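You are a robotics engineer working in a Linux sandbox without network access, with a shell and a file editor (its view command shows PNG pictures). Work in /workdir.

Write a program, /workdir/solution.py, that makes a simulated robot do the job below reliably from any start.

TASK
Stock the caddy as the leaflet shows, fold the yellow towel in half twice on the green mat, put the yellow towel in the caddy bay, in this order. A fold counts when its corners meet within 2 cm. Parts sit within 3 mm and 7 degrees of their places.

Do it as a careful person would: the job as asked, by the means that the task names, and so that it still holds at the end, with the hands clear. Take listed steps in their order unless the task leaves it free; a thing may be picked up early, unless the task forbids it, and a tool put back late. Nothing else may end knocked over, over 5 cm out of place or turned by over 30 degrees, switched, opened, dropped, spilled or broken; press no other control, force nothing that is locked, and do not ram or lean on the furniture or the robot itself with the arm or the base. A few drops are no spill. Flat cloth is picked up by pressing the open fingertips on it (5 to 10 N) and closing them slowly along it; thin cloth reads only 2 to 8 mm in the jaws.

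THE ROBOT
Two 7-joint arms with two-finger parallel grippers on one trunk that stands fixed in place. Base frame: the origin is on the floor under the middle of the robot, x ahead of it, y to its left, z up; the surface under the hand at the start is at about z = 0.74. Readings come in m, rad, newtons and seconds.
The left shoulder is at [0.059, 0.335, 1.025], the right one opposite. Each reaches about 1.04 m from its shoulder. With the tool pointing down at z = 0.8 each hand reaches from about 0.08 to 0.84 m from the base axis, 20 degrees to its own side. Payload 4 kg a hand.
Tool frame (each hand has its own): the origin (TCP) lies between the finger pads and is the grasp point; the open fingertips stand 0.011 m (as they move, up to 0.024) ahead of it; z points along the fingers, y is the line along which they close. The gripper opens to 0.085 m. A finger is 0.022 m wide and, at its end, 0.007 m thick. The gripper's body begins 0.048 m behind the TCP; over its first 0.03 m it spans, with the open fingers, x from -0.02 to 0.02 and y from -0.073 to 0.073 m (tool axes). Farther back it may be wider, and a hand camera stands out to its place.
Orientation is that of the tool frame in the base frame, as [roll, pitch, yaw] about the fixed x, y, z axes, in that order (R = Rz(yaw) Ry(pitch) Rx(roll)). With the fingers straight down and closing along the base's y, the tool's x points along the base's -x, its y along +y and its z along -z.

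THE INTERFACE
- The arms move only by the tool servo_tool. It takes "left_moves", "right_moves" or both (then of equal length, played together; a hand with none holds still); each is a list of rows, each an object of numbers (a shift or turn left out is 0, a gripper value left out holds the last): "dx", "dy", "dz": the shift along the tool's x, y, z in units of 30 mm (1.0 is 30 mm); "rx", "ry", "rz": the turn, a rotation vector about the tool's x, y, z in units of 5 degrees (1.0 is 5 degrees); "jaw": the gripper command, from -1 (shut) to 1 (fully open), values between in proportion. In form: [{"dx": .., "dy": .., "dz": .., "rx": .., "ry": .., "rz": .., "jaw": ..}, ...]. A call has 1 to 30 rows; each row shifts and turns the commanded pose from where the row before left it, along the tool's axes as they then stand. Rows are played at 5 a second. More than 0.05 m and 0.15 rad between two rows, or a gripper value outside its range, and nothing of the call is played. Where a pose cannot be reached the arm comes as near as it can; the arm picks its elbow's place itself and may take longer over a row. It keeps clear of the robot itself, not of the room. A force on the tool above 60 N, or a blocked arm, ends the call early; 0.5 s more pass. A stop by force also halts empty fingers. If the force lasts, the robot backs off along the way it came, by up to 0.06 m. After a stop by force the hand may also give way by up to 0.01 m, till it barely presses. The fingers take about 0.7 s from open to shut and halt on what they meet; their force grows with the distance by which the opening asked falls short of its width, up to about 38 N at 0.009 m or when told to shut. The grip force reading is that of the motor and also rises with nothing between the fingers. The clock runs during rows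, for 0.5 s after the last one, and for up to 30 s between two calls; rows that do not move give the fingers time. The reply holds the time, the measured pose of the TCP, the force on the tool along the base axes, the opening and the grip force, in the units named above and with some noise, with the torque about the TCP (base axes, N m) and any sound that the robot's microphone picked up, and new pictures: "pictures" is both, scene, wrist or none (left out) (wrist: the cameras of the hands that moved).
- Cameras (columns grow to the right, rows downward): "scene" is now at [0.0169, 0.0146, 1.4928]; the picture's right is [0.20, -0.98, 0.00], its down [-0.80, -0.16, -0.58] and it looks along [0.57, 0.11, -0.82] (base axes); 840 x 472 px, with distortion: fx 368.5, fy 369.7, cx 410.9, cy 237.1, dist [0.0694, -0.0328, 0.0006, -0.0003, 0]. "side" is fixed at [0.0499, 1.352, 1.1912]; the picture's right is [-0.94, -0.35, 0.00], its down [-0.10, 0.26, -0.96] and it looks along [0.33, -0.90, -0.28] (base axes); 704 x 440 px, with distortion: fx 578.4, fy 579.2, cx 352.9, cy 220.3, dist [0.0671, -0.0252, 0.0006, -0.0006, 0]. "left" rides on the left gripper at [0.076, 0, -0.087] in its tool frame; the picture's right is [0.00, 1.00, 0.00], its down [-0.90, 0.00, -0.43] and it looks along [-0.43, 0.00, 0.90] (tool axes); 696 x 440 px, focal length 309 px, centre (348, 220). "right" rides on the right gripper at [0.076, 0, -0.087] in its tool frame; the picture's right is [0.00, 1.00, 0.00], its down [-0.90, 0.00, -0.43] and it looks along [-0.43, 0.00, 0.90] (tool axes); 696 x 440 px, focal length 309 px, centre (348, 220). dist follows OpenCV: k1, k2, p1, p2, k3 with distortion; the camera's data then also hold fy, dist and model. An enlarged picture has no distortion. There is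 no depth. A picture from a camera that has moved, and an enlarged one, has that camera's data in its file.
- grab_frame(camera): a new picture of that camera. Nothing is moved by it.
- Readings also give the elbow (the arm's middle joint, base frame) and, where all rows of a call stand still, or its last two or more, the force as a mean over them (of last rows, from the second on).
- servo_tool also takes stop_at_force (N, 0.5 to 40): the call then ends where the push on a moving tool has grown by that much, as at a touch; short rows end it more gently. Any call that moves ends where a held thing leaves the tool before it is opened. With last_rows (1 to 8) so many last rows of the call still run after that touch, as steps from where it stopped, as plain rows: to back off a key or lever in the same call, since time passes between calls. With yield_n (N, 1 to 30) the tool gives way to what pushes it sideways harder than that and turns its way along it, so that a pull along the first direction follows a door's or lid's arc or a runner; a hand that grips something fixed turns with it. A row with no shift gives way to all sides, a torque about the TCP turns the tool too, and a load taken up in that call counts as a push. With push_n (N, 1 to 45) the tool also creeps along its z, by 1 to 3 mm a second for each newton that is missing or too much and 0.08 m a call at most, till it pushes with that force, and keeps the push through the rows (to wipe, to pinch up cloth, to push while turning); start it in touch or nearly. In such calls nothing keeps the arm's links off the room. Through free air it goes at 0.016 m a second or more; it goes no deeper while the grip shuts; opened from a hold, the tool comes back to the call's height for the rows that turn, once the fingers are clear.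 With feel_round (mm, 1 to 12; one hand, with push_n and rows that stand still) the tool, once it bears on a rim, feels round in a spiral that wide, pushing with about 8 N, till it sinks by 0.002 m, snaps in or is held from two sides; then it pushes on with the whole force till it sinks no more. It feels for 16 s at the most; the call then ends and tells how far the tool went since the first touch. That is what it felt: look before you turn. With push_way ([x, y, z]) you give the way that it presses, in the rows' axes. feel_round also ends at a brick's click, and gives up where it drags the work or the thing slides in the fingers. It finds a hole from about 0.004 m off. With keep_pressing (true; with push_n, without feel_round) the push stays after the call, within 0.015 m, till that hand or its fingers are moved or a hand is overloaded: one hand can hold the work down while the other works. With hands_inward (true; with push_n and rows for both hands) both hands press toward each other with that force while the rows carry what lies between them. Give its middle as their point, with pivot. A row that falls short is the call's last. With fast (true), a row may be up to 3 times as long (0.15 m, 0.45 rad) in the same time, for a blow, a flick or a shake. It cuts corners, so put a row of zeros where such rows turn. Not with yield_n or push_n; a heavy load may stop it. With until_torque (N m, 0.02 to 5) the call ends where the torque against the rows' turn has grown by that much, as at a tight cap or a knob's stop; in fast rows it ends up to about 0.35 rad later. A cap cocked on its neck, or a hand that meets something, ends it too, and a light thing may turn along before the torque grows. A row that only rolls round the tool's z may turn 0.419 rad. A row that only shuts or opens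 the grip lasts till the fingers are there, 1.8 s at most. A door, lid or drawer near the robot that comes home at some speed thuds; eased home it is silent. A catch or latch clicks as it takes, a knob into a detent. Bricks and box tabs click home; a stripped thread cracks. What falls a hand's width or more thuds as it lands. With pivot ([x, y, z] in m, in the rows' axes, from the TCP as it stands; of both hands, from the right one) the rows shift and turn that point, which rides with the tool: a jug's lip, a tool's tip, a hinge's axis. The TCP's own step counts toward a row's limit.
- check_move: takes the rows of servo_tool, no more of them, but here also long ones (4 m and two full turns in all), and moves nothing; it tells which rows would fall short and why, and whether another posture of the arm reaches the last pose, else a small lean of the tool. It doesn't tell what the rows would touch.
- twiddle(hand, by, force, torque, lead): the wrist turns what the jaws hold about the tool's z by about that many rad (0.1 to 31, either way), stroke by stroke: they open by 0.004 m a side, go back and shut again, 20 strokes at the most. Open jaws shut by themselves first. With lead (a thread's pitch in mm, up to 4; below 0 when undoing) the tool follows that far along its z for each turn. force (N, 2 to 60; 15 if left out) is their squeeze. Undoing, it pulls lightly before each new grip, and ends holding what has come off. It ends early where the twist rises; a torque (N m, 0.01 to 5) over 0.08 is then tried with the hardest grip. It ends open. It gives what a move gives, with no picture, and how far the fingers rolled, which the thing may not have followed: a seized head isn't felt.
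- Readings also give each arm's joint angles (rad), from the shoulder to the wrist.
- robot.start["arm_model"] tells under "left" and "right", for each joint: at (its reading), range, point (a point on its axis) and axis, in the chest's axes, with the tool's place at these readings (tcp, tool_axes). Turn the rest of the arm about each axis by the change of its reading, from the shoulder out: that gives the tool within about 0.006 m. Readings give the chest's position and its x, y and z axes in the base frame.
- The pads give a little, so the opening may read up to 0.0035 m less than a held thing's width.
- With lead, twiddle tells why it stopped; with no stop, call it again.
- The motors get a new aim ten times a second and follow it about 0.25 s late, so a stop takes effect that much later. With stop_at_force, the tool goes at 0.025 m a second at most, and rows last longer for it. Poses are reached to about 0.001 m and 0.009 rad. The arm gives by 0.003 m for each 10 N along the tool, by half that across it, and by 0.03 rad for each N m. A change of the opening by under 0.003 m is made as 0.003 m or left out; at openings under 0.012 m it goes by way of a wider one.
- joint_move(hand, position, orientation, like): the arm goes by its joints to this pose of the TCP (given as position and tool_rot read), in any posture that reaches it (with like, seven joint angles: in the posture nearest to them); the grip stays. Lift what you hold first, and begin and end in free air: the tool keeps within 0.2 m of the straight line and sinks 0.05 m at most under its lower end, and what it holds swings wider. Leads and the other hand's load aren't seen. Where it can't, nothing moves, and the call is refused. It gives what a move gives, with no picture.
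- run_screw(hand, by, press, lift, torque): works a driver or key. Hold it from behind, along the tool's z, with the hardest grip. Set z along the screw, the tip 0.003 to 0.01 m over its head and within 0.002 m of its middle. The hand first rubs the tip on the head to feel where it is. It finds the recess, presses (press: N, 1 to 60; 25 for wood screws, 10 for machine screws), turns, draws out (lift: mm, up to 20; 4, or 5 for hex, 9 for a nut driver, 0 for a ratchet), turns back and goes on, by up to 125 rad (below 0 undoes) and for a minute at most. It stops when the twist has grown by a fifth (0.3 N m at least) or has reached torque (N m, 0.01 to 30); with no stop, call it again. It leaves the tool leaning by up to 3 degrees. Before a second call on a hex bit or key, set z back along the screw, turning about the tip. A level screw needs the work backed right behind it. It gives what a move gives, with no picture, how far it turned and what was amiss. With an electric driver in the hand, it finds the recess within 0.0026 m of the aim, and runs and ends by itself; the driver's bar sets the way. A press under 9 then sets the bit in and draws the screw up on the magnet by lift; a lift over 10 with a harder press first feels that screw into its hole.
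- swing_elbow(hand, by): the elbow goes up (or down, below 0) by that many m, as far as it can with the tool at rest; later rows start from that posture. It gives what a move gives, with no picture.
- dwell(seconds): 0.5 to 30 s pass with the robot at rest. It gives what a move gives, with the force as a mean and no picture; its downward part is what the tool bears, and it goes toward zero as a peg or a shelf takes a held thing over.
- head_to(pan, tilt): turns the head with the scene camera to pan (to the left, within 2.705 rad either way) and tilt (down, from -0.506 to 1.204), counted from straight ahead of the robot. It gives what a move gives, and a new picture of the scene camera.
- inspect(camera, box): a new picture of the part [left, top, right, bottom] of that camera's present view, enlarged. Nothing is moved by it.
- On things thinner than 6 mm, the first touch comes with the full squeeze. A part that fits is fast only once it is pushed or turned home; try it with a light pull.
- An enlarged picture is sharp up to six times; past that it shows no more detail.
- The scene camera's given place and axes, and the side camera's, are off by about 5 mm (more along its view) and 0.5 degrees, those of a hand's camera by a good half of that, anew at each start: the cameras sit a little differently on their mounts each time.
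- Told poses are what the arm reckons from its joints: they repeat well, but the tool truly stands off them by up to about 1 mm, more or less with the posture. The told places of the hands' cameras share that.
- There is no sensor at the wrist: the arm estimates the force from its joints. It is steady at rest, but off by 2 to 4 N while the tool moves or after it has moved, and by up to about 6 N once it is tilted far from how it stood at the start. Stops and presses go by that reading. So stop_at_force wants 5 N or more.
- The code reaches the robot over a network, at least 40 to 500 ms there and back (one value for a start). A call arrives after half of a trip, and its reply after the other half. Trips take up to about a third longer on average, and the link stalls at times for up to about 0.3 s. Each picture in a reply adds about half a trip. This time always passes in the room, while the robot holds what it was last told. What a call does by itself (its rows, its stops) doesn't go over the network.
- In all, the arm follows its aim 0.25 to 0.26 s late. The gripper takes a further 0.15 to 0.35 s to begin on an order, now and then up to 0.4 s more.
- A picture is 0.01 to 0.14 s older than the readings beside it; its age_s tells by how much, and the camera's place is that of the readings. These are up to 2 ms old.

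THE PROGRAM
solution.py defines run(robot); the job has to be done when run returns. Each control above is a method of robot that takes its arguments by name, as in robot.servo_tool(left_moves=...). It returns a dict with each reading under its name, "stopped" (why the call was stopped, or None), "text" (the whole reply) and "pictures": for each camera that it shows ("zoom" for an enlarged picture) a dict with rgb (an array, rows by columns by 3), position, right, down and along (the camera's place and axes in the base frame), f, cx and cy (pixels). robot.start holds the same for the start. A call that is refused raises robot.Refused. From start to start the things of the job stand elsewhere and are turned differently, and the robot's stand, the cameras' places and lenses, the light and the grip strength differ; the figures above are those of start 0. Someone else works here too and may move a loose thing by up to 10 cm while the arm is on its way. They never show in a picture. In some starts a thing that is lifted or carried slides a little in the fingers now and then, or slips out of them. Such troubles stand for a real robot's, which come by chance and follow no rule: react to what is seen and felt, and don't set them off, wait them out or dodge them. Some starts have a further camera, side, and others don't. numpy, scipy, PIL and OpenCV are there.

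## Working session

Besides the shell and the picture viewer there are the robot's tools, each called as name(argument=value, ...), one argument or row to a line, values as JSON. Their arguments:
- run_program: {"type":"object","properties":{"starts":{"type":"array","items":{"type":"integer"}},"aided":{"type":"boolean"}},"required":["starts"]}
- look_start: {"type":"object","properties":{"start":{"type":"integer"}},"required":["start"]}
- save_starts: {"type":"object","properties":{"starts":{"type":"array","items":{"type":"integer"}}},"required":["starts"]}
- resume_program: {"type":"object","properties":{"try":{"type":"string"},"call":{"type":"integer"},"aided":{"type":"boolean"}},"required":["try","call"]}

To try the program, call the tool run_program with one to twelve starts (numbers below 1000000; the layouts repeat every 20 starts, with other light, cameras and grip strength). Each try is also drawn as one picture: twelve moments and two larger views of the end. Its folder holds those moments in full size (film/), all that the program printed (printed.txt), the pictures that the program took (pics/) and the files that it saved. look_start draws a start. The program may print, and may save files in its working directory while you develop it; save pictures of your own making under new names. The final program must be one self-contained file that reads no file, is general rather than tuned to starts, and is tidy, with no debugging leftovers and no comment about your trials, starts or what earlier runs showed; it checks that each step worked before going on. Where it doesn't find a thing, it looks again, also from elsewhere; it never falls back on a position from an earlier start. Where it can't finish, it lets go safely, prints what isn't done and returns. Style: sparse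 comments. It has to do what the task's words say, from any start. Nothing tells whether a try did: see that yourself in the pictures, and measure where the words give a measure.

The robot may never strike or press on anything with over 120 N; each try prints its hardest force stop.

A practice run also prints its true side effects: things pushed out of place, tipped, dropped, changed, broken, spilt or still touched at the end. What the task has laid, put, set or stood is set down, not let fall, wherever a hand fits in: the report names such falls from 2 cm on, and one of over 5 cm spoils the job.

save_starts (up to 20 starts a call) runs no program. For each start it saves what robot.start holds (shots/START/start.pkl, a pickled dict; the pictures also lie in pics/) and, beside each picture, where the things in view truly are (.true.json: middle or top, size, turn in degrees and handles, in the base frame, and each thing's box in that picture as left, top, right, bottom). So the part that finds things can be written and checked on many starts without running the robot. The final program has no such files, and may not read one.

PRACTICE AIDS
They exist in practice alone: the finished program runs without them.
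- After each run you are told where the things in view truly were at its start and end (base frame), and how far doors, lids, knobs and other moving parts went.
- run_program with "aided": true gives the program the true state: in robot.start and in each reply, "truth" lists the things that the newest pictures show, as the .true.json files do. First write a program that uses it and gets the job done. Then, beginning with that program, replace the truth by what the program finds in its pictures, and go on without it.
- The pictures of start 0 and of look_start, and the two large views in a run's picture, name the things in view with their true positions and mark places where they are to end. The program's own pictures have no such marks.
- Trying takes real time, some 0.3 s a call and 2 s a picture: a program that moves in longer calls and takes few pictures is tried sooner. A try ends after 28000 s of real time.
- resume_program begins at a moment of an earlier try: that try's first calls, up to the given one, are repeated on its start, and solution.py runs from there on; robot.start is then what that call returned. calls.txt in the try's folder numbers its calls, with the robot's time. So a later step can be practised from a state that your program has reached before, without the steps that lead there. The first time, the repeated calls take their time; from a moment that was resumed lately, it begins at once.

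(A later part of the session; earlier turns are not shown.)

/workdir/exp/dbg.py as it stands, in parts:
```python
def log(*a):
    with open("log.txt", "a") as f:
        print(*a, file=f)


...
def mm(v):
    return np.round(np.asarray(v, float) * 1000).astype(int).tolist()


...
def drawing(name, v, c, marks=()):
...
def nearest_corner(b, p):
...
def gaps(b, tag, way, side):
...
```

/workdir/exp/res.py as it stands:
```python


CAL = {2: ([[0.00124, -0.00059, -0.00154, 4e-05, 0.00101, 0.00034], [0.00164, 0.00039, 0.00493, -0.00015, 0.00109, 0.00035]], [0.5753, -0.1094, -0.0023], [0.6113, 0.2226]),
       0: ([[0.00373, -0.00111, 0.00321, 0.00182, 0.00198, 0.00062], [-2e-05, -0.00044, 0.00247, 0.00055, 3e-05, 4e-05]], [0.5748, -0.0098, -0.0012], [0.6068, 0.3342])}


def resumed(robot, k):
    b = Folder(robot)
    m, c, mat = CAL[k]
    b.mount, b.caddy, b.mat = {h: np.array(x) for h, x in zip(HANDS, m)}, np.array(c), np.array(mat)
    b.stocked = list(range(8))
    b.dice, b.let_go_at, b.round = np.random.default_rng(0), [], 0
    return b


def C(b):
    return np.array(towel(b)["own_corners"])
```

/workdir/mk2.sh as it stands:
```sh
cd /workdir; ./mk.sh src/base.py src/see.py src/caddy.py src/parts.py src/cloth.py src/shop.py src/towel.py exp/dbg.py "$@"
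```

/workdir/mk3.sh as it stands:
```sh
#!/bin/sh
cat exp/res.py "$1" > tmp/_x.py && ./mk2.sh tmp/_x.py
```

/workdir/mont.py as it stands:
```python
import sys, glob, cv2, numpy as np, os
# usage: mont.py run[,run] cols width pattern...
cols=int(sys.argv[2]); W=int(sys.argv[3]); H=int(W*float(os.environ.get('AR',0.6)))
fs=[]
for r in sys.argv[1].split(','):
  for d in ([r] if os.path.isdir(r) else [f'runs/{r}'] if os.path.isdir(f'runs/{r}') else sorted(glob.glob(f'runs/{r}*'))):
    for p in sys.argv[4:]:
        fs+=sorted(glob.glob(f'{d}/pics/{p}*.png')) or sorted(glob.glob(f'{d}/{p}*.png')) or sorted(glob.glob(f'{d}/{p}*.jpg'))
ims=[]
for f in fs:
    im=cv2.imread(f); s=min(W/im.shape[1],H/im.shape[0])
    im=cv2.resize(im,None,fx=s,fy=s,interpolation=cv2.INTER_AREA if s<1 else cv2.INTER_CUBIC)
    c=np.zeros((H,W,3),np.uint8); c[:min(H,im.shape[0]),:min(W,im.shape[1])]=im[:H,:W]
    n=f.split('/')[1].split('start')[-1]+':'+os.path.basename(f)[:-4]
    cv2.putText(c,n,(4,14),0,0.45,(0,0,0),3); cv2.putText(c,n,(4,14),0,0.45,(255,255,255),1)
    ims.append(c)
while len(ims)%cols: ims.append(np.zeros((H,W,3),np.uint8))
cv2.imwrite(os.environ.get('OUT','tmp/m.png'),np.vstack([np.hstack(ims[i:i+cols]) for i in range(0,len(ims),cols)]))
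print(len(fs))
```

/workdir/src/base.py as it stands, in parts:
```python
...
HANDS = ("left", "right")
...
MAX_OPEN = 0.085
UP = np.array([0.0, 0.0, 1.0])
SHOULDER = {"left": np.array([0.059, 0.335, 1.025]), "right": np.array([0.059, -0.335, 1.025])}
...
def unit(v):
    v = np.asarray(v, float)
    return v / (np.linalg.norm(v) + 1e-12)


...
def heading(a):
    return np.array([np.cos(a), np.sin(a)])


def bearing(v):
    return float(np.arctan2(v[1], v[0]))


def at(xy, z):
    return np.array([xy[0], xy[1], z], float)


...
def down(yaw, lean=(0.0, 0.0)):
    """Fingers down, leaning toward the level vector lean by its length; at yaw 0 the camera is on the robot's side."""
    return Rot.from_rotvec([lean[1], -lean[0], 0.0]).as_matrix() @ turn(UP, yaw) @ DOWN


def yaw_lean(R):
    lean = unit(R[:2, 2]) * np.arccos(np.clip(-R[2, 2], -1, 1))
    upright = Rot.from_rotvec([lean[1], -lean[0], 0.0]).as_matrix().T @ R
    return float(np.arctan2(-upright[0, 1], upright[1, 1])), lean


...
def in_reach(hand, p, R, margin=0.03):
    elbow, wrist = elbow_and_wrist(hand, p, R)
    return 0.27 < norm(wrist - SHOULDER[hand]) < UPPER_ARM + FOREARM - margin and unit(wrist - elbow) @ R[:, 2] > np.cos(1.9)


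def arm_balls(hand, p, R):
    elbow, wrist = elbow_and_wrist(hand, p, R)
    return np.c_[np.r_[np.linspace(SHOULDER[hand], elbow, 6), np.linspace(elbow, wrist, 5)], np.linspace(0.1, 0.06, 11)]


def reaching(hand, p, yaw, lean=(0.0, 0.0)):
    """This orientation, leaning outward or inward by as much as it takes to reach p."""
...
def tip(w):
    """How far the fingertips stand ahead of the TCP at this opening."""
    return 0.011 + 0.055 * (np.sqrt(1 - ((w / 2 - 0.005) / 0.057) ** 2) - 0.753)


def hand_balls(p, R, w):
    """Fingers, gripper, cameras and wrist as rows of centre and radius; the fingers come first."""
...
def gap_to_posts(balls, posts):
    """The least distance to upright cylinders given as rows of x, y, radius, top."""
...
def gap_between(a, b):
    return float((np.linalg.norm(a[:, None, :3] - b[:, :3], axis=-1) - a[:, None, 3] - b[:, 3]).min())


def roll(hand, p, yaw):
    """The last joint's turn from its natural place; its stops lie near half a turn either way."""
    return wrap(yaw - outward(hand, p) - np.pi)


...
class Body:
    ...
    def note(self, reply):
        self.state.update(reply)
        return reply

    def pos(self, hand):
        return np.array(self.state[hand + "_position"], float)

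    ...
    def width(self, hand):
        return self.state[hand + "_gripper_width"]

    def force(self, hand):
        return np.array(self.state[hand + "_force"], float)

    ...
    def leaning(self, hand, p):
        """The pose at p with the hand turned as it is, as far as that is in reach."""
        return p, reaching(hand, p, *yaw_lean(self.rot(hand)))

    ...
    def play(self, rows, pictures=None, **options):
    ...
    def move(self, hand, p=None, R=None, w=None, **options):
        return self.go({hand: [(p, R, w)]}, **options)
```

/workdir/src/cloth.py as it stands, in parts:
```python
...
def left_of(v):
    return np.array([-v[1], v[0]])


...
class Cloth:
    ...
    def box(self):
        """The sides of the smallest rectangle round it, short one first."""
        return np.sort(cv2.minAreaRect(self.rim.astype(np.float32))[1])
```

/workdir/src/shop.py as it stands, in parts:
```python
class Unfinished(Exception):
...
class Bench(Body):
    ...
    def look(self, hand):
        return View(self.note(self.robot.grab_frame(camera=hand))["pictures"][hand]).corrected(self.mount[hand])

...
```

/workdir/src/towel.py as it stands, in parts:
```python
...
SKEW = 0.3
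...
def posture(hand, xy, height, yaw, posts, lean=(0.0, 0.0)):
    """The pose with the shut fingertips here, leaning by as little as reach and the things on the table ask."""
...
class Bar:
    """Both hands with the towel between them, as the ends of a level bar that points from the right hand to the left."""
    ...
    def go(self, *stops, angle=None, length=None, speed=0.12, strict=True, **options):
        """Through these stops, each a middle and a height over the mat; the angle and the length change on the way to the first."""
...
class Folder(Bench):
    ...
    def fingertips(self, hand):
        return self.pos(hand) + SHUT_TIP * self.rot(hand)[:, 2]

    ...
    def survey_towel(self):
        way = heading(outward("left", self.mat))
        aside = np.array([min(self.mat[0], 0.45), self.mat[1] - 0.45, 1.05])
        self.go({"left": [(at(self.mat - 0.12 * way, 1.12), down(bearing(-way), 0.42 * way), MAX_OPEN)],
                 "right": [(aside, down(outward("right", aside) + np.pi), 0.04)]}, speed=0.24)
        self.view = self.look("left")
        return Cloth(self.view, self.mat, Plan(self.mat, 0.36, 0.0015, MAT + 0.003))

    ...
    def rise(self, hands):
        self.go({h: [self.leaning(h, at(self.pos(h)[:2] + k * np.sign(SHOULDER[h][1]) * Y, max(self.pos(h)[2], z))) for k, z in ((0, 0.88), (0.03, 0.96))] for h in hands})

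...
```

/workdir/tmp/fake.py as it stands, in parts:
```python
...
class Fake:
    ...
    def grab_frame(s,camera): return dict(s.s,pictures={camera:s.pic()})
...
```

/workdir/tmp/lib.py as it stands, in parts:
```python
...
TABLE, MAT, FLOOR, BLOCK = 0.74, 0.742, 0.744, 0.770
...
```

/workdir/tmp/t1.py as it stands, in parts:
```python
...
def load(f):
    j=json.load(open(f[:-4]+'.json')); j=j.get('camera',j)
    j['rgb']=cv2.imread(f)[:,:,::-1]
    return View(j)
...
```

View /workdir/tmp/m.png

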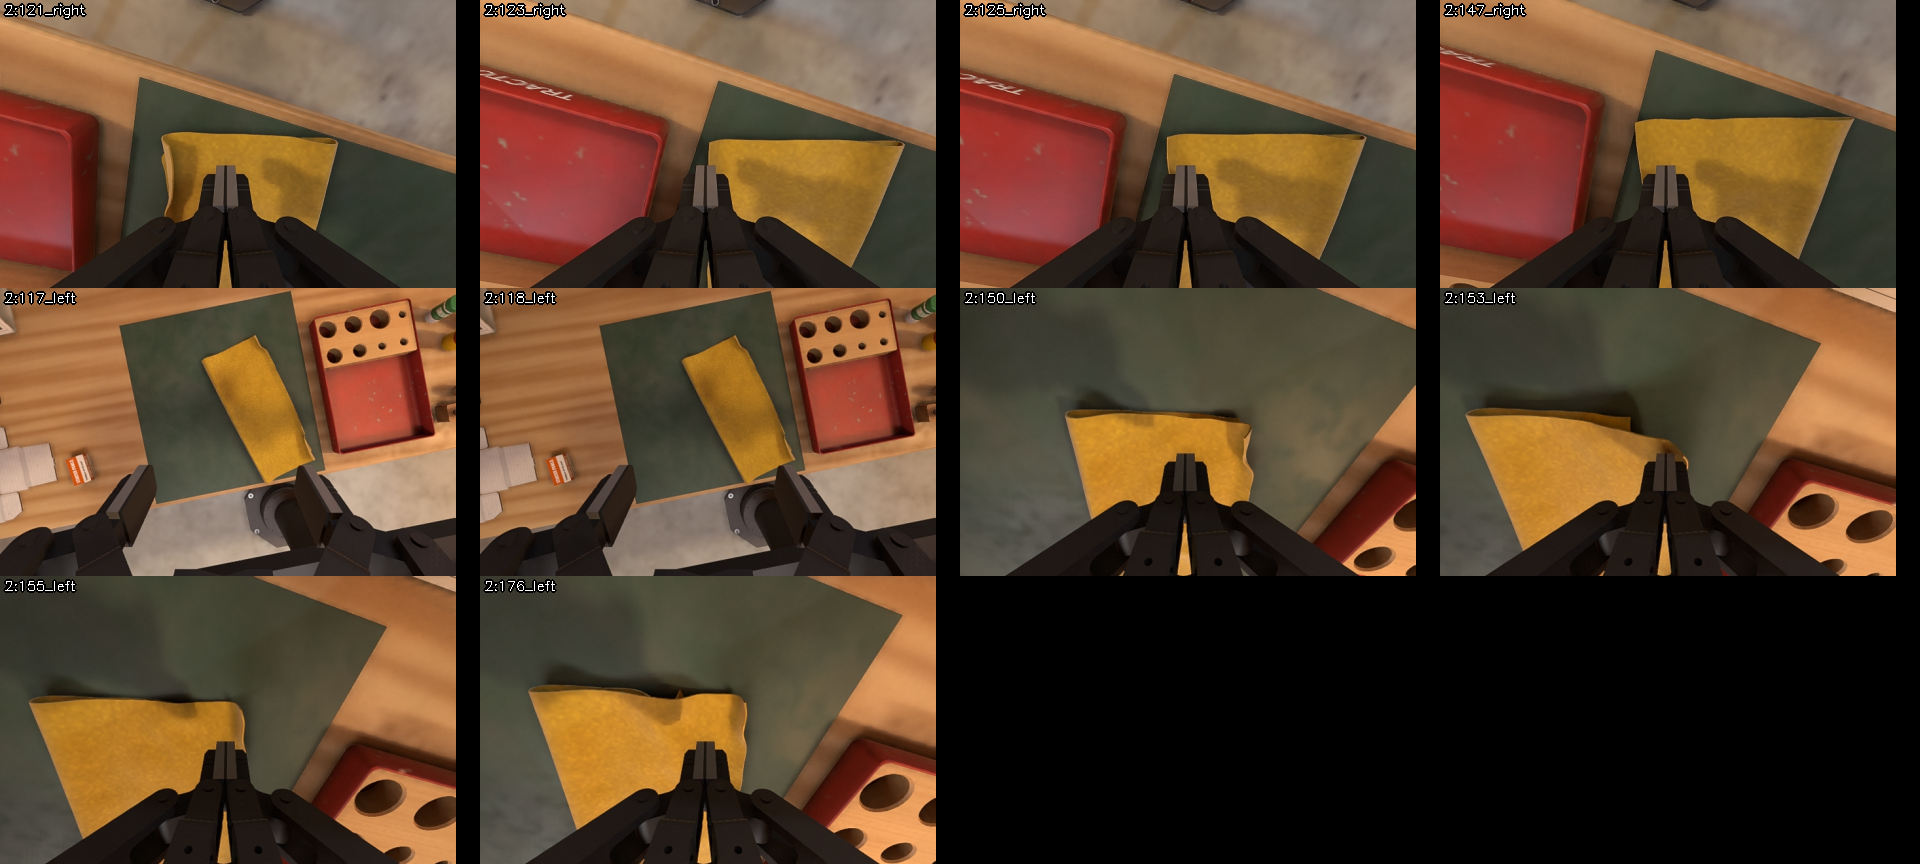

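```bash
cd /workdir && cat > exp/u2.py <<'E'


def zoom(b, name):
    r = b.note(b.robot.inspect(camera="left", box=[268, 190, 428, 350]))
    cv2.imwrite(name + ".jpg", r["pictures"]["zoom"]["rgb"][:, :, ::-1])


def run(robot):
    b = resumed(robot, 2)
    b.look("left")
    c = C(b)
    log("start", mm(c))
    h = "left"
    n = 0
    for w, inset in ((0.033, 0.008), (0.06, 0.008)):
        c = C(b)
        closing = unit(c[2, :2] - c[3, :2]) * [1, 0]
        closing = unit(closing)
        yaw = np.pi / 2
        R = down(yaw, 0.07 * closing)
        yaw = -np.pi / 2
        R = down(yaw, 0.07 * closing)
        outer = c[3, :2] - 0.0045 * closing - inset * Y
        across = R[:, 1] * np.sign(R[:2, 1] @ closing)
        p = at(outer, MAT + 0.0005) + w / 2 * across - tip(w) * R[:, 2]
        b.go({h: [(at(p, 0.95), R, w), (p + 0.025 * UP,)]})
        b.move(h, p + 0.005 * UP, speed=0.1)
        widths = np.linspace(w, 0.012, 7)
        slide = np.sign(R[:2, 1] @ closing) * (widths[0] - widths[1]) / 2 / 0.03
        b.play({h: [{"jaw": b.jaw[h]}] * 4}, push_n=5)
        zoom(b, "z%02d" % n); n += 1
        for k in range(3):
            b.play({h: [{"dy": slide, "jaw": 2 * x / MAX_OPEN - 1} for x in widths[1 + 2 * k:3 + 2 * k]]}, push_n=5)
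            zoom(b, "z%02d" % n); n += 1
            log(w, k, b.width(h), mm(b.pos(h) - p), mm(C(b)[3] - c[3]), b.force(h))
        b.go({h: [(b.pos(h) + z / 1000 * UP, None, 0.0) for z in (1, 1.5, 2, 2.5, 3, 3.5, 4, 6, 12, 20, 28)]})
        log("up", b.width(h), nearest_corner(b, b.fingertips(h)))
        zoom(b, "z%02d" % n); n += 1
        q = b.pos(h)
        b.move(h, q - 0.024 * UP, speed=0.05)
        b.go({h: [(q - 0.024 * UP - at(closing * w * k / 4, 0), None, w * k / 2) for k in (1, 2)] + [(None,)] * 3})
        zoom(b, "z%02d" % n); n += 1
        log("open", mm(C(b)[3] - c[3]))
        b.move(h, b.pos(h) + 0.05 * UP, speed=0.05)
        log("free", mm(C(b)[3] - c[3]))
E
./mk3.sh exp/u2.py
```

```text
(no output)
```

resume_program(
  try="021_start2",
  call=70,
  aided=true,
)

```text
start 2: the program ran to its end; ended at 176 s after 33 calls; force stops 0; side effects: none; picture: runs/023_start2/film.png
truly, at the start (base frame, m): mix oil bottle middle [0.653, -0.395, 0.789], turned 4.0 degrees; mix oil bottle middle [0.807, -0.191, 0.789], turned 58.0 degrees; fuel stabilizer bottle middle [0.624, -0.325, 0.796], turned 168.0 degrees; grease jar middle [0.693, -0.293, 0.769], turned 135.0 degrees; plug socket middle [0.507, -0.323, 0.771], turned -20.0 degrees; long spark plug middle [0.46, -0.282, 0.787], turned 0.0 degrees; long spark plug middle [0.46, -0.33, 0.787], turned 0.0 degrees; tire gauge middle [0.46, -0.378, 0.808], turned 0.0 degrees; yellow towel middle [0.576, 0.245, 0.768], its own corners [[0.554, 0.264, 0.743], [0.529, 0.163, 0.757], [0.51, 0.177, 0.762], [0.645, 0.297, 0.743]], 19% lying open; caddy bay top [0.519, -0.11, 0.744], turned -90.0 degrees; tractor caddy middle [0.575, -0.11, 0.757], turned -90.0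 degrees
truly, at the end (base frame, m): mix oil bottle middle [0.653, -0.395, 0.789], turned 4.0 degrees; mix oil bottle middle [0.807, -0.191, 0.789], turned 58.0 degrees; fuel stabilizer bottle middle [0.624, -0.325, 0.796], turned 168.0 degrees; grease jar middle [0.693, -0.293, 0.769], turned 135.0 degrees; plug socket middle [0.507, -0.323, 0.771], turned -20.0 degrees; long spark plug middle [0.46, -0.282, 0.787], turned 0.0 degrees; long spark plug middle [0.46, -0.33, 0.787], turned 0.0 degrees; tire gauge middle [0.46, -0.378, 0.808], turned 0.0 degrees; yellow towel middle [0.643, 0.248, 0.746], its own corners [[0.507, 0.102, 0.743], [0.764, 0.091, 0.747], [0.746, 0.38, 0.777], [0.551, 0.414, 0.743]], 81% lying open; green mat top [0.6, 0.235, 0.742], turned -90.0 degrees; caddy bay top [0.519, -0.11, 0.744], turned -90.0 degrees; starter pawl box middle [0.5, 0.6, 0.75], turned 7.0 degrees; tractor caddy middle [0.575, -0.11, 0.757], turned -90.0 degrees
```

```bash
cd /workdir && cat runs/023_start2/log.txt; AR=1 python3 mont.py 023_start2 6 320 z
```

```text
start [[508, 98, 743], [765, 90, 743], [758, 368, 782], [518, 418, 743]]
0.033 0 0.0269 [1, 1, 0] [3, 0, 0] [-4.1  0.5  6.2]
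0.033 1 0.0179 [5, 0, 0] [13, -1, 0] [-4.7 -0.2  5.4]
0.033 2 0.012 [10, 0, 0] [20, -1, 1] [-2.2  0.3  4.4]
up 0.0024 (3, [-1, 6, 0])
open [9, -4, 0]
free [9, -4, 0]
0.06 0 0.0456 [5, 0, 2] [10, 0, 3] [-7.4  1.   8.9]
0.06 1 0.0288 [14, 0, 4] [28, -1, 5] [-6.  -0.9  5.8]
0.06 2 0.012 [23, 1, 4] [43, -1, 5] [-6.3  1.   4.3]
up 0.0035 (3, [-2, 7, 4])
open [24, 0, 0]
free [24, 0, 0]
12
```

View /workdir/tmp/m.png

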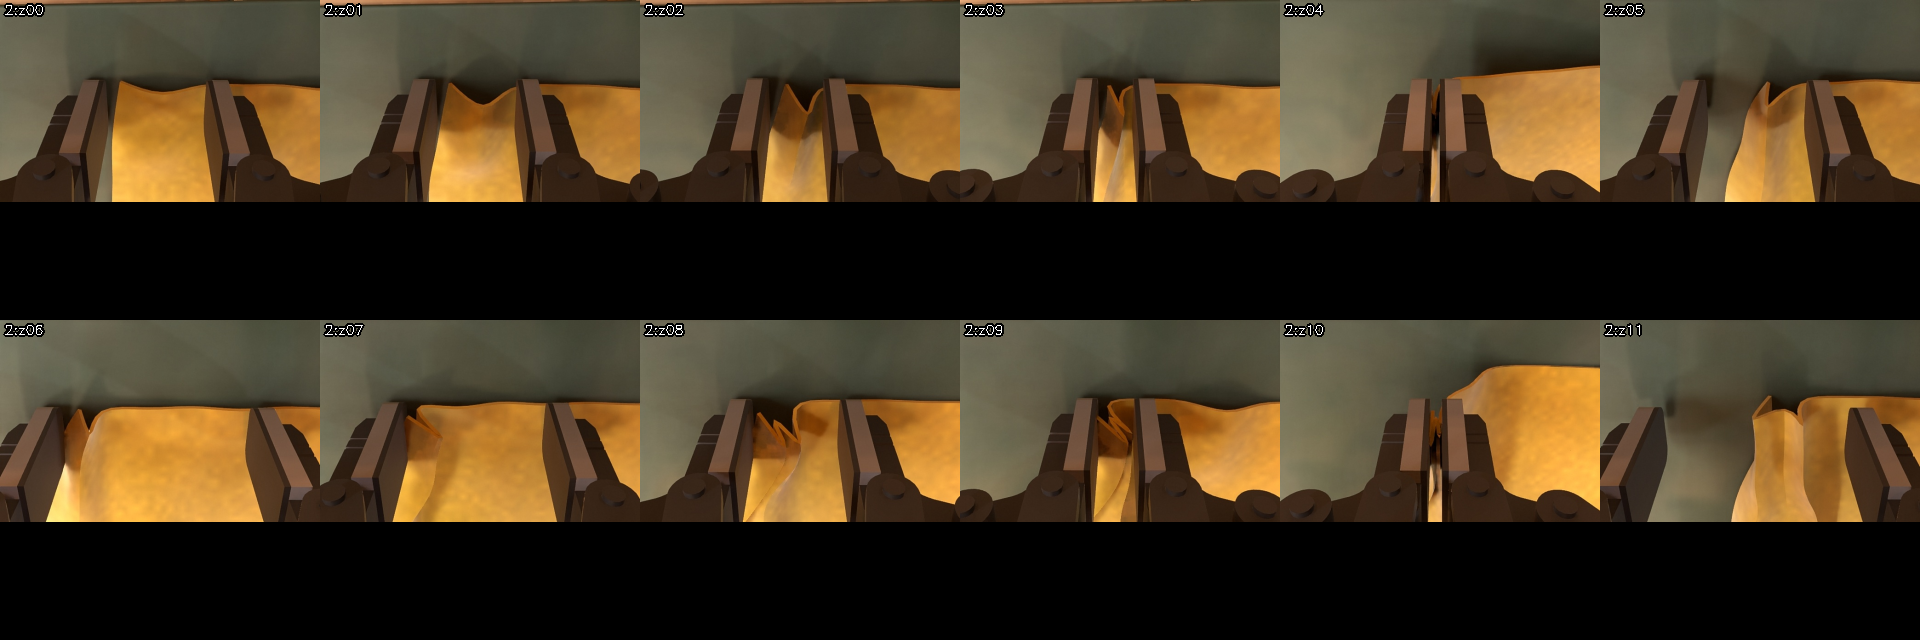

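```bash
cd /workdir && python3 - <<'E'
import json,glob
for s in (0,1,2,3,4,5,7,10):
    f=sorted(glob.glob(f'shots/{s}/pics/*scene*.true.json'))
    d=json.load(open(f[0]))
    t=[x for x in (d if isinstance(d,list) else d.get('things',d)) if x['name']=='yellow towel'][0]
    print(s,{k:v for k,v in t.items() if k not in('box','own_corners','name')})
E
cat > exp/prim.py <<'E'


def grip_pose(outer, closing, w, yaw, tilt, side):
    R = down(yaw, tilt * closing + side * heading(yaw))
    across = R[:, 1] * np.sign(R[:2, 1] @ closing)
    return at(outer, MAT + 0.0065 * tilt + 0.011 * abs(np.sin(side))) + w / 2 * across - tip(w) * R[:, 2], R


def grip_ways(hand, outer, closing, w, tilt, posts, swing=0.0):
    found = []
    for yaw in bearing(closing) + np.array([1, -1]) * np.pi / 2:
        r = roll(hand, outer, yaw)
        if abs(r) > 2.75 or abs(r + swing) > 2.75 - 0.3 * min(abs(swing), 1):
            continue
        for side in (0, 0.05, -0.05, 0.1, -0.1, 0.15, -0.15, 0.2, -0.2, 0.3, -0.3, 0.45, -0.45, 0.6, -0.6):
            p, R = grip_pose(outer, closing, w, yaw, tilt, side)
            if in_reach(hand, p, R, 0.02) and in_reach(hand, p + 0.06 * UP, R, 0.02):
                balls = hand_balls(p, R, w)
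                if gap_to_posts(balls, posts) > 0.005:
                    found.append(((1 if tilt else 0.4) * abs(side) + 0.02 * abs(r), p, R, np.r_[balls, arm_balls(hand, p, R)], side))
    return sorted(found, key=lambda f: f[0])


def grab(b, specs, swing=0.0, push=5):
    """specs: hand -> (outer, closing, w, tilt)"""
    posts = b.posts()
    ways = {h: grip_ways(h, *s, posts, swing) for h, s in specs.items()}
    if len(specs) == 2:
        for f, g in sorted(((f, g) for f in ways["left"] for g in ways["right"]), key=lambda t: t[0][0] + t[1][0]):
            if gap_between(f[3], g[3]) > 0.015:
                break
        else:
            raise Unfinished("no ways %s" % [len(w) for w in ways.values()])
        ways = {"left": f, "right": g}
    else:
        ways = {h: w[0] for h, w in ways.items()}
    log("   ways", [(h, np.degrees(yaw_lean(f[2])[0]).round(), f[4]) for h, f in ways.items()])
    high = {h: at(f[1][:2] + 0.03 * (len(specs) - 1) * np.sign(SHOULDER[h][1]) * Y, 0.95) for h, f in ways.items()}
    b.go({h: [(high[h], reaching(h, high[h], *yaw_lean(f[2])), specs[h][2]), (f[1] + 0.06 * UP, f[2])] for h, f in ways.items()}, speed=0.22)
    b.go({h: [(f[1] + 0.025 * UP,), (f[1] + 0.007 * UP,)] for h, f in ways.items()}, speed=0.1)
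    rows = {}
    for h, (outer, closing, w, tilt) in specs.items():
        widths = np.linspace(w, 0.012 + 0.25 * max(w - 0.033, 0), 6)
        slide = np.sign(ways[h][2][:2, 1] @ closing) * (widths[0] - widths[1]) / 2 / 0.03 * bool(tilt)
        rows[h] = [{"jaw": b.jaw[h]}] * 4 + [{"dy": slide, "jaw": 2 * x / MAX_OPEN - 1} for x in widths[1:]]
    b.play(rows, push_n=push)
    b.go({h: [(b.pos(h) + z / 1000 * UP, None, 0.0) for z in (1, 1.5, 2, 2.5, 3, 3.5, 4, 6, 12, 20, 28)] for h in specs})
    log("   grabbed", [b.width(h) for h in specs])


def iron(b, h, start, end, z=0.005):
    way = unit(end - start)
    yaw = min(bearing(way) + np.array([1, -1]) * np.pi / 2, key=lambda y: abs(roll(h, start, y)))
    P = lambda xy, z: posture(h, xy, z, yaw, b.posts()) + (0.0,)
    b.go({h: [P(start, 0.18), P(start, 0.03)]})
    b.go({h: [P(start, z), P(end, z), P(end + 0.01 * way, 0.04)]}, speed=0.06)
    b.rise([h])


def release(b, way, w, sweep, z=0.0):
    start = {h: b.pos(h) for h in HANDS}
    b.go({h: [(start[h] + at(way * w * k / 4, 0), None, w * k / 2) for k in (1, 2)] + [(None,)] * 2 for h in HANDS})
    b.go({h: [b.leaning(h, start[h] + at(way * (w / 2 + sweep + k), dz)) for k, dz in ((0, z), (0.01, 0.05))] for h in HANDS}, speed=0.06)
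    b.rise(HANDS)


def shot(b, name):
    cloth = b.survey_towel()
    drawing(name, b.view, cloth)
    log(name, "box", mm(cloth.box()), mm(C(b)))
    return cloth
E
cat > exp/u3.py <<'E'


def run(robot):
    b = resumed(robot, 2)
    b.look("left")
    c = C(b)
    log("start", mm(c))
    iron(b, "left", np.array([0.715, 0.35]), np.array([0.8, 0.41]))
    shot(b, "it00")
    c = C(b)[:, :2]
    specs = {}
    for h, (i, j), s in (("left", (3, 2), 1), ("right", (0, 1), -1)):
        e = unit(c[j] - c[i])
        q = (c[i] + c[j]) / 2 - s * 0.016 * left_of(e)
        specs[h] = (q - 0.02 * e, e, 0.04, 0.0)
    grab(b, specs, SKEW - np.pi / 2)
    bar = Bar(b)
    bar.go((bar.middle, 0.17), speed=0.1)
    log("hung", mm(C(b)))
    way = left_of(heading(SKEW))
    tail = b.mat + (-0.03, -0.14)
    bar.go((tail, 0.17), angle=SKEW, speed=0.1)
    gaps(b, "turned", way, heading(SKEW))
    b.look("left"); b.look("right"); b.robot.grab_frame(camera="scene")
    bar.go((tail, 0.15), (tail + 0.08 * way, 0.09), (tail + 0.16 * way, 0.03), (tail + 0.19 * way, 0.008), speed=0.08)
    gaps(b, "laid", way, heading(SKEW))
    release(b, way, 0.016, 0.025)
    gaps(b, "released", way, heading(SKEW))
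    shot(b, "it01")
E
cat > mk3.sh <<'E'
#!/bin/sh
cat exp/res.py exp/prim.py "$1" > tmp/_x.py && ./mk2.sh tmp/_x.py
E
./mk3.sh exp/u3.py
```

```text
0 {'centre': [0.635, 0.331, 0.764], 'corners': [[0.602, 0.24, 0.759], [0.67, 0.251, 0.765], [0.716, 0.407, 0.769], [0.606, 0.43, 0.758]], 'top_z': 0.795, 'lies_open': 0.24}
1 {'centre': [0.638, 0.208, 0.764], 'corners': [[0.568, 0.138, 0.773], [0.625, 0.109, 0.752], [0.73, 0.253, 0.746], [0.633, 0.306, 0.762]], 'top_z': 0.795, 'lies_open': 0.24}
2 {'centre': [0.576, 0.245, 0.768], 'corners': [[0.503, 0.276, 0.757], [0.553, 0.15, 0.754], [0.664, 0.294, 0.761], [0.622, 0.337, 0.747]], 'top_z': 0.826, 'lies_open': 0.19}
3 {'centre': [0.514, 0.246, 0.762], 'corners': [[0.439, 0.284, 0.745], [0.457, 0.155, 0.785], [0.583, 0.211, 0.777], [0.601, 0.331, 0.745]], 'top_z': 0.791, 'lies_open': 0.25}
4 {'centre': [0.576, 0.344, 0.768], 'corners': [[0.507, 0.328, 0.761], [0.578, 0.254, 0.764], [0.659, 0.396, 0.744], [0.567, 0.439, 0.774]], 'top_z': 0.803, 'lies_open': 0.2}
5 {'centre': [0.468, 0.172, 0.764], 'corners': [[0.393, 0.165, 0.743], [0.419, 0.077, 0.778], [0.591, 0.213, 0.75], [0.473, 0.264, 0.775]], 'top_z': 0.797, 'lies_open': 0.26}
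7 {'centre': [0.529, 0.277, 0.76], 'corners': [[0.455, 0.21, 0.757], [0.518, 0.185, 0.751], [0.662, 0.313, 0.744], [0.554, 0.37, 0.77]], 'top_z': 0.791, 'lies_open': 0.28}
10 {'centre': [0.5, 0.298, 0.766], 'corners': [[0.493, 0.402, 0.752], [0.452, 0.229, 0.75], [0.52, 0.207, 0.779], [0.536, 0.407, 0.747]], 'top_z': 0.804, 'lies_open': 0.2}
```

resume_program(
  try="021_start2",
  call=70,
  aided=true,
)

```text
start 2: the program crashed; ended at 166 s after 11 calls; force stops 0; side effects: caddy towel is still touched; picture: runs/024_start2/film.png
truly, at the start (base frame, m): mix oil bottle middle [0.653, -0.395, 0.789], turned 4.0 degrees; mix oil bottle middle [0.807, -0.191, 0.789], turned 58.0 degrees; fuel stabilizer bottle middle [0.624, -0.325, 0.796], turned 168.0 degrees; grease jar middle [0.693, -0.293, 0.769], turned 135.0 degrees; plug socket middle [0.507, -0.323, 0.771], turned -20.0 degrees; long spark plug middle [0.46, -0.282, 0.787], turned 0.0 degrees; long spark plug middle [0.46, -0.33, 0.787], turned 0.0 degrees; tire gauge middle [0.46, -0.378, 0.808], turned 0.0 degrees; yellow towel middle [0.576, 0.245, 0.768], its own corners [[0.554, 0.264, 0.743], [0.529, 0.163, 0.757], [0.51, 0.177, 0.762], [0.645, 0.297, 0.743]], 19% lying open; caddy bay top [0.519, -0.11, 0.744], turned -90.0 degrees; tractor caddy middle [0.575, -0.11, 0.757], turned -90.0 degrees
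truly, at the end (base frame, m): mix oil bottle middle [0.653, -0.395, 0.789], turned 4.0 degrees; mix oil bottle middle [0.807, -0.191, 0.789], turned 58.0 degrees; fuel stabilizer bottle middle [0.624, -0.325, 0.796], turned 168.0 degrees; grease jar middle [0.693, -0.293, 0.769], turned 135.0 degrees; plug socket middle [0.507, -0.323, 0.771], turned -20.0 degrees; long spark plug middle [0.46, -0.282, 0.787], turned 0.0 degrees; long spark plug middle [0.46, -0.33, 0.787], turned 0.0 degrees; tire gauge middle [0.46, -0.378, 0.808], turned 0.0 degrees; yellow towel middle [0.653, 0.295, 0.799], its own corners [[0.518, 0.187, 0.743], [0.771, 0.168, 0.743], [0.652, 0.418, 0.781], [0.64, 0.413, 0.782]], 48% lying open; green mat top [0.6, 0.235, 0.742], turned -90.0 degrees; caddy bay top [0.519, -0.11, 0.744], turned -90.0 degrees; tractor caddy middle [0.575, -0.11, 0.757], turned -90.0 degrees; starter pawl box middle [0.5, 0.6, 0.75], turned 7.0 degrees; leaflet middle [0.95, -0.163, 0.873], turned -88.0 degrees
Traceback (most recent call last):
  File "solution.py", line 1448, in run
    bar.go((bar.middle, 0.17), speed=0.1)
    ~~~~~~^^^^^^^^^^^^^^^^^^^^^^^^^^^^^^^
  File "solution.py", line 969, in go
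    raise Lost
<run_path>.Lost
```

```bash
cd /workdir && cat runs/024_start2/log.txt; ls runs/024_start2/pics | grep png | tr '\n' ' '; AR=0.75 python3 mont.py 024_start2 4 440 it0 '*scene' '1*left' '1*right'
```

```text
start [[508, 98, 743], [765, 90, 743], [758, 368, 782], [518, 418, 743]]
it00 box [297, 328] [[508, 98, 743], [763, 89, 743], [807, 393, 744], [518, 418, 743]]
   ways [('left', np.float64(-95.0), 0), ('right', np.float64(-92.0), -0.15)]
      > 163.0 stopped in row 11 (right hand): the held thing left the tool; the commanded pose is now the measured one
   grabbed [0.0024, 0.0]
LOST False [0.0024, 0.0]
092_left.png 093_left.png 099_left.png 1
```

View /workdir/tmp/m.png

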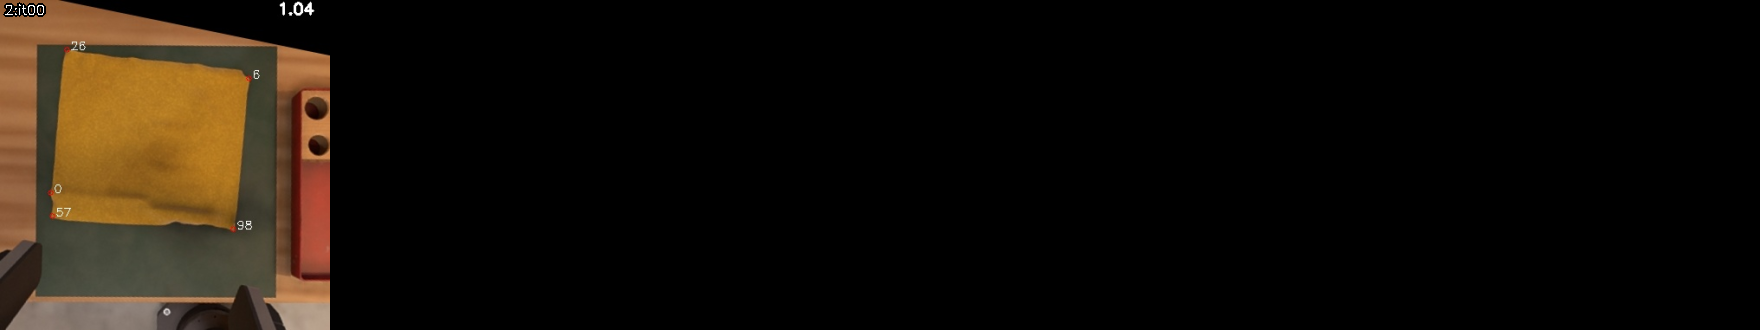

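```bash
cd /workdir && cat > exp/u4.py <<'E'


def zoom(b, h, name):
    r = b.note(b.robot.inspect(camera=h, box=[288, 235, 408, 325]))
    cv2.imwrite(name + ".jpg", cv2.resize(r["pictures"]["zoom"]["rgb"][:, :, ::-1], (320, 240), interpolation=cv2.INTER_AREA))


def run(robot):
    b = resumed(robot, 2)
    b.look("left")
    n = 0
    for k, (w, style, side) in enumerate([(0.04, "rise", 0.0), (0.04, "stay", 0.0), (0.04, "rise", 0.2), (0.04, "stay", 0.2), (0.055, "rise", 0.2), (0.055, "stay", 0.2), (0.055, "rise", 0.0), (0.03, "stay", 0.0)]):
        c = C(b)[:, :2]
        poses = {}
        for h, (i, j), s in (("left", (3, 2), 1), ("right", (0, 1), -1)):
            e = unit(c[j] - c[i])
            q = c[i] + e * (0.04 + 0.05 * (k % 3)) - s * (0.016 + 0.04 * (k // 3)) * left_of(e)
            poses[h] = grip_pose(q - w / 2 * e, e, w, bearing(e) - s * np.pi / 2, 0.0, side)
        b.go({h: [(at(b.pos(h), max(b.pos(h)[2], 0.84)),), (at(p, 0.84), R, w), (p + 0.03 * UP,)] for h, (p, R) in poses.items()}, speed=0.22)
        b.go({h: [(p + 0.007 * UP,)] for h, (p, R) in poses.items()}, speed=0.1)
        widths = np.linspace(w, 0.012, 6)
        b.play({h: [{"jaw": b.jaw[h]}] * 4 + [{"jaw": 2 * x / MAX_OPEN - 1} for x in widths[1:]] for h in HANDS}, push_n=5)
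        log(k, w, style, side, "z", [mm(b.fingertips(h)[2] - MAT) for h in HANDS], [b.force(h)[2] for h in HANDS])
        for h in HANDS:
            zoom(b, h, "z%02d" % n); n += 1
        if style == "rise":
            b.go({h: [(b.pos(h) + z / 1000 * UP, None, 0.0) for z in (1, 1.5, 2, 2.5, 3, 3.5, 4)] for h in HANDS})
        else:
            b.go({h: [(b.pos(h), None, 0.0)] * 6 for h in HANDS})
        ws = [[b.width(h) for h in HANDS]]
        for dz in (0.015, 0.03):
            b.go({h: [(b.pos(h) + dz * UP,)] for h in HANDS}, speed=0.06)
            ws.append([b.width(h) for h in HANDS])
        log("    ", ws, [b.state[h + "_grasp_force"] for h in HANDS])
        b.go({h: [(p + 0.012 * UP, R), (None, None, 0.02), (None,), (None,), (None,), (p + 0.06 * UP,)] for h, (p, R) in poses.items()}, speed=0.08)
E
./mk3.sh exp/u4.py
```

```text
(no output)
```

resume_program(
  try="021_start2",
  call=70,
  aided=true,
)

```text
start 2: the program ran to its end; ended at 273 s after 73 calls; force stops 0; side effects: none; picture: runs/025_start2/film.png
truly, at the start (base frame, m): mix oil bottle middle [0.653, -0.395, 0.789], turned 4.0 degrees; mix oil bottle middle [0.807, -0.191, 0.789], turned 58.0 degrees; fuel stabilizer bottle middle [0.624, -0.325, 0.796], turned 168.0 degrees; grease jar middle [0.693, -0.293, 0.769], turned 135.0 degrees; plug socket middle [0.507, -0.323, 0.771], turned -20.0 degrees; long spark plug middle [0.46, -0.282, 0.787], turned 0.0 degrees; long spark plug middle [0.46, -0.33, 0.787], turned 0.0 degrees; tire gauge middle [0.46, -0.378, 0.808], turned 0.0 degrees; yellow towel middle [0.576, 0.245, 0.768], its own corners [[0.554, 0.264, 0.743], [0.529, 0.163, 0.757], [0.51, 0.177, 0.762], [0.645, 0.297, 0.743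]], 19% lying open; caddy bay top [0.519, -0.11, 0.744], turned -90.0 degrees; tractor caddy middle [0.575, -0.11, 0.757], turned -90.0 degrees
truly, at the end (base frame, m): mix oil bottle middle [0.653, -0.395, 0.789], turned 4.0 degrees; mix oil bottle middle [0.807, -0.191, 0.789], turned 58.0 degrees; fuel stabilizer bottle middle [0.624, -0.325, 0.796], turned 168.0 degrees; grease jar middle [0.693, -0.293, 0.769], turned 135.0 degrees; plug socket middle [0.507, -0.323, 0.771], turned -20.0 degrees; long spark plug middle [0.46, -0.282, 0.787], turned 0.0 degrees; long spark plug middle [0.46, -0.33, 0.787], turned 0.0 degrees; tire gauge middle [0.46, -0.378, 0.808], turned 0.0 degrees; yellow towel middle [0.61, 0.248, 0.753], its own corners [[0.535, 0.113, 0.752], [0.671, 0.11, 0.743], [0.727, 0.382, 0.747], [0.531, 0.374, 0.743]], 48% lying open; green mat top [0.6, 0.235, 0.742], turned -90.0 degrees; caddy bay top [0.519, -0.11, 0.744], turned -90.0 degrees; tractor caddy middle [0.575, -0.11, 0.757], turned -90.0 degrees; starter pawl box middle [0.5, 0.6, 0.75], turned 7.0 degrees
```

```bash
cd /workdir && d=$(ls -d runs/*_start2 | tail -1); echo $d; cat $d/log.txt; AR=0.75 python3 mont.py $d 4 320 z
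```

```text
runs/025_start2
0 0.04 rise 0.0 z [2, 2] [np.float64(4.7), np.float64(4.9)]
     [[0.0029, 0.0024], [0.0024, 0.0024], [0.0024, 0.0024]] [13.1, 8.0]
1 0.04 stay 0.0 z [2, 2] [np.float64(6.3), np.float64(4.0)]
     [[0.0045, 0.0024], [0.0019, 0.0024], [0.0019, 0.0024]] [34.9, 8.2]
2 0.04 rise 0.2 z [4, 3] [np.float64(5.1), np.float64(5.4)]
     [[0.0048, 0.0024], [0.0029, 0.0024], [0.0029, 0.0024]] [34.9, 5.8]
3 0.04 stay 0.2 z [3, 3] [np.float64(4.9), np.float64(4.0)]
     [[0.0024, 0.0019], [0.0024, 0.0019], [0.0024, 0.0019]] [8.2, 35.1]
4 0.055 rise 0.2 z [4, 3] [np.float64(5.1), np.float64(6.5)]
     [[0.0024, 0.0045], [0.0024, 0.0029], [0.0024, 0.0029]] [6.1, 34.5]
      > 233.1 right hand out of reach, approached as far as the arm can: row 2 (row 2: joint 4 at its end (1 is at the shoulder); short by 0.007 m and 0.017 rad)
      > 234.7 right hand out of reach, approached as far as the arm can: row 2 (row 2: joint 4 at its end (1 is at the shoulder); short by 0.019 m and 0.0 rad)
5 0.055 stay 0.2 z [21, 34] [np.float64(-0.5), np.float64(1.2)]
      > 243.8 right hand out of reach, approached as far as the arm can: row 3 (row 3: joint 4 at its end (1 is at the shoulder); short by 0.011 m and 0.0 rad)
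     [[0.0, 0.0], [0.0, 0.0], [0.0, 0.0]] [28.2, 28.1]
      > 244.9 right hand out of reach, approached as far as the arm can: row 1 (row 1: joint 4 at its end (1 is at the shoulder); short by 0.008 m and 0.017 rad)
      > 247.7 right hand out of reach, approached as far as the arm can: row 4 (row 4: joint 4 at its end (1 is at the shoulder); short by 0.019 m and 0.052 rad)
6 0.055 rise 0.0 z [2, 2] [np.float64(7.4), np.float64(5.2)]
     [[0.0024, 0.0024], [0.0024, 0.0024], [0.0024, 0.0024]] [34.6, 5.2]
      > 263.0 right hand out of reach, approached as far as the arm can: row 1 (row 1: joint 4 at its end (1 is at the shoulder); short by 0.01 m and 0.0 rad)
      > 264.2 right hand out of reach, approached as far as the arm can: row 1 (row 1: joint 4 at its end (1 is at the shoulder); short by 0.01 m and 0.0 rad)
7 0.03 stay 0.0 z [41, 38] [np.float64(0.0), np.float64(-0.8)]
     [[0.0, 0.0], [0.0, 0.0], [0.0, 0.0]] [27.6, 28.1]
      > 272.6 right hand out of reach, approached as far as the arm can: row 1 (row 1: joint 4 at its end (1 is at the shoulder); short by 0.016 m and 0.035 rad)
16
```

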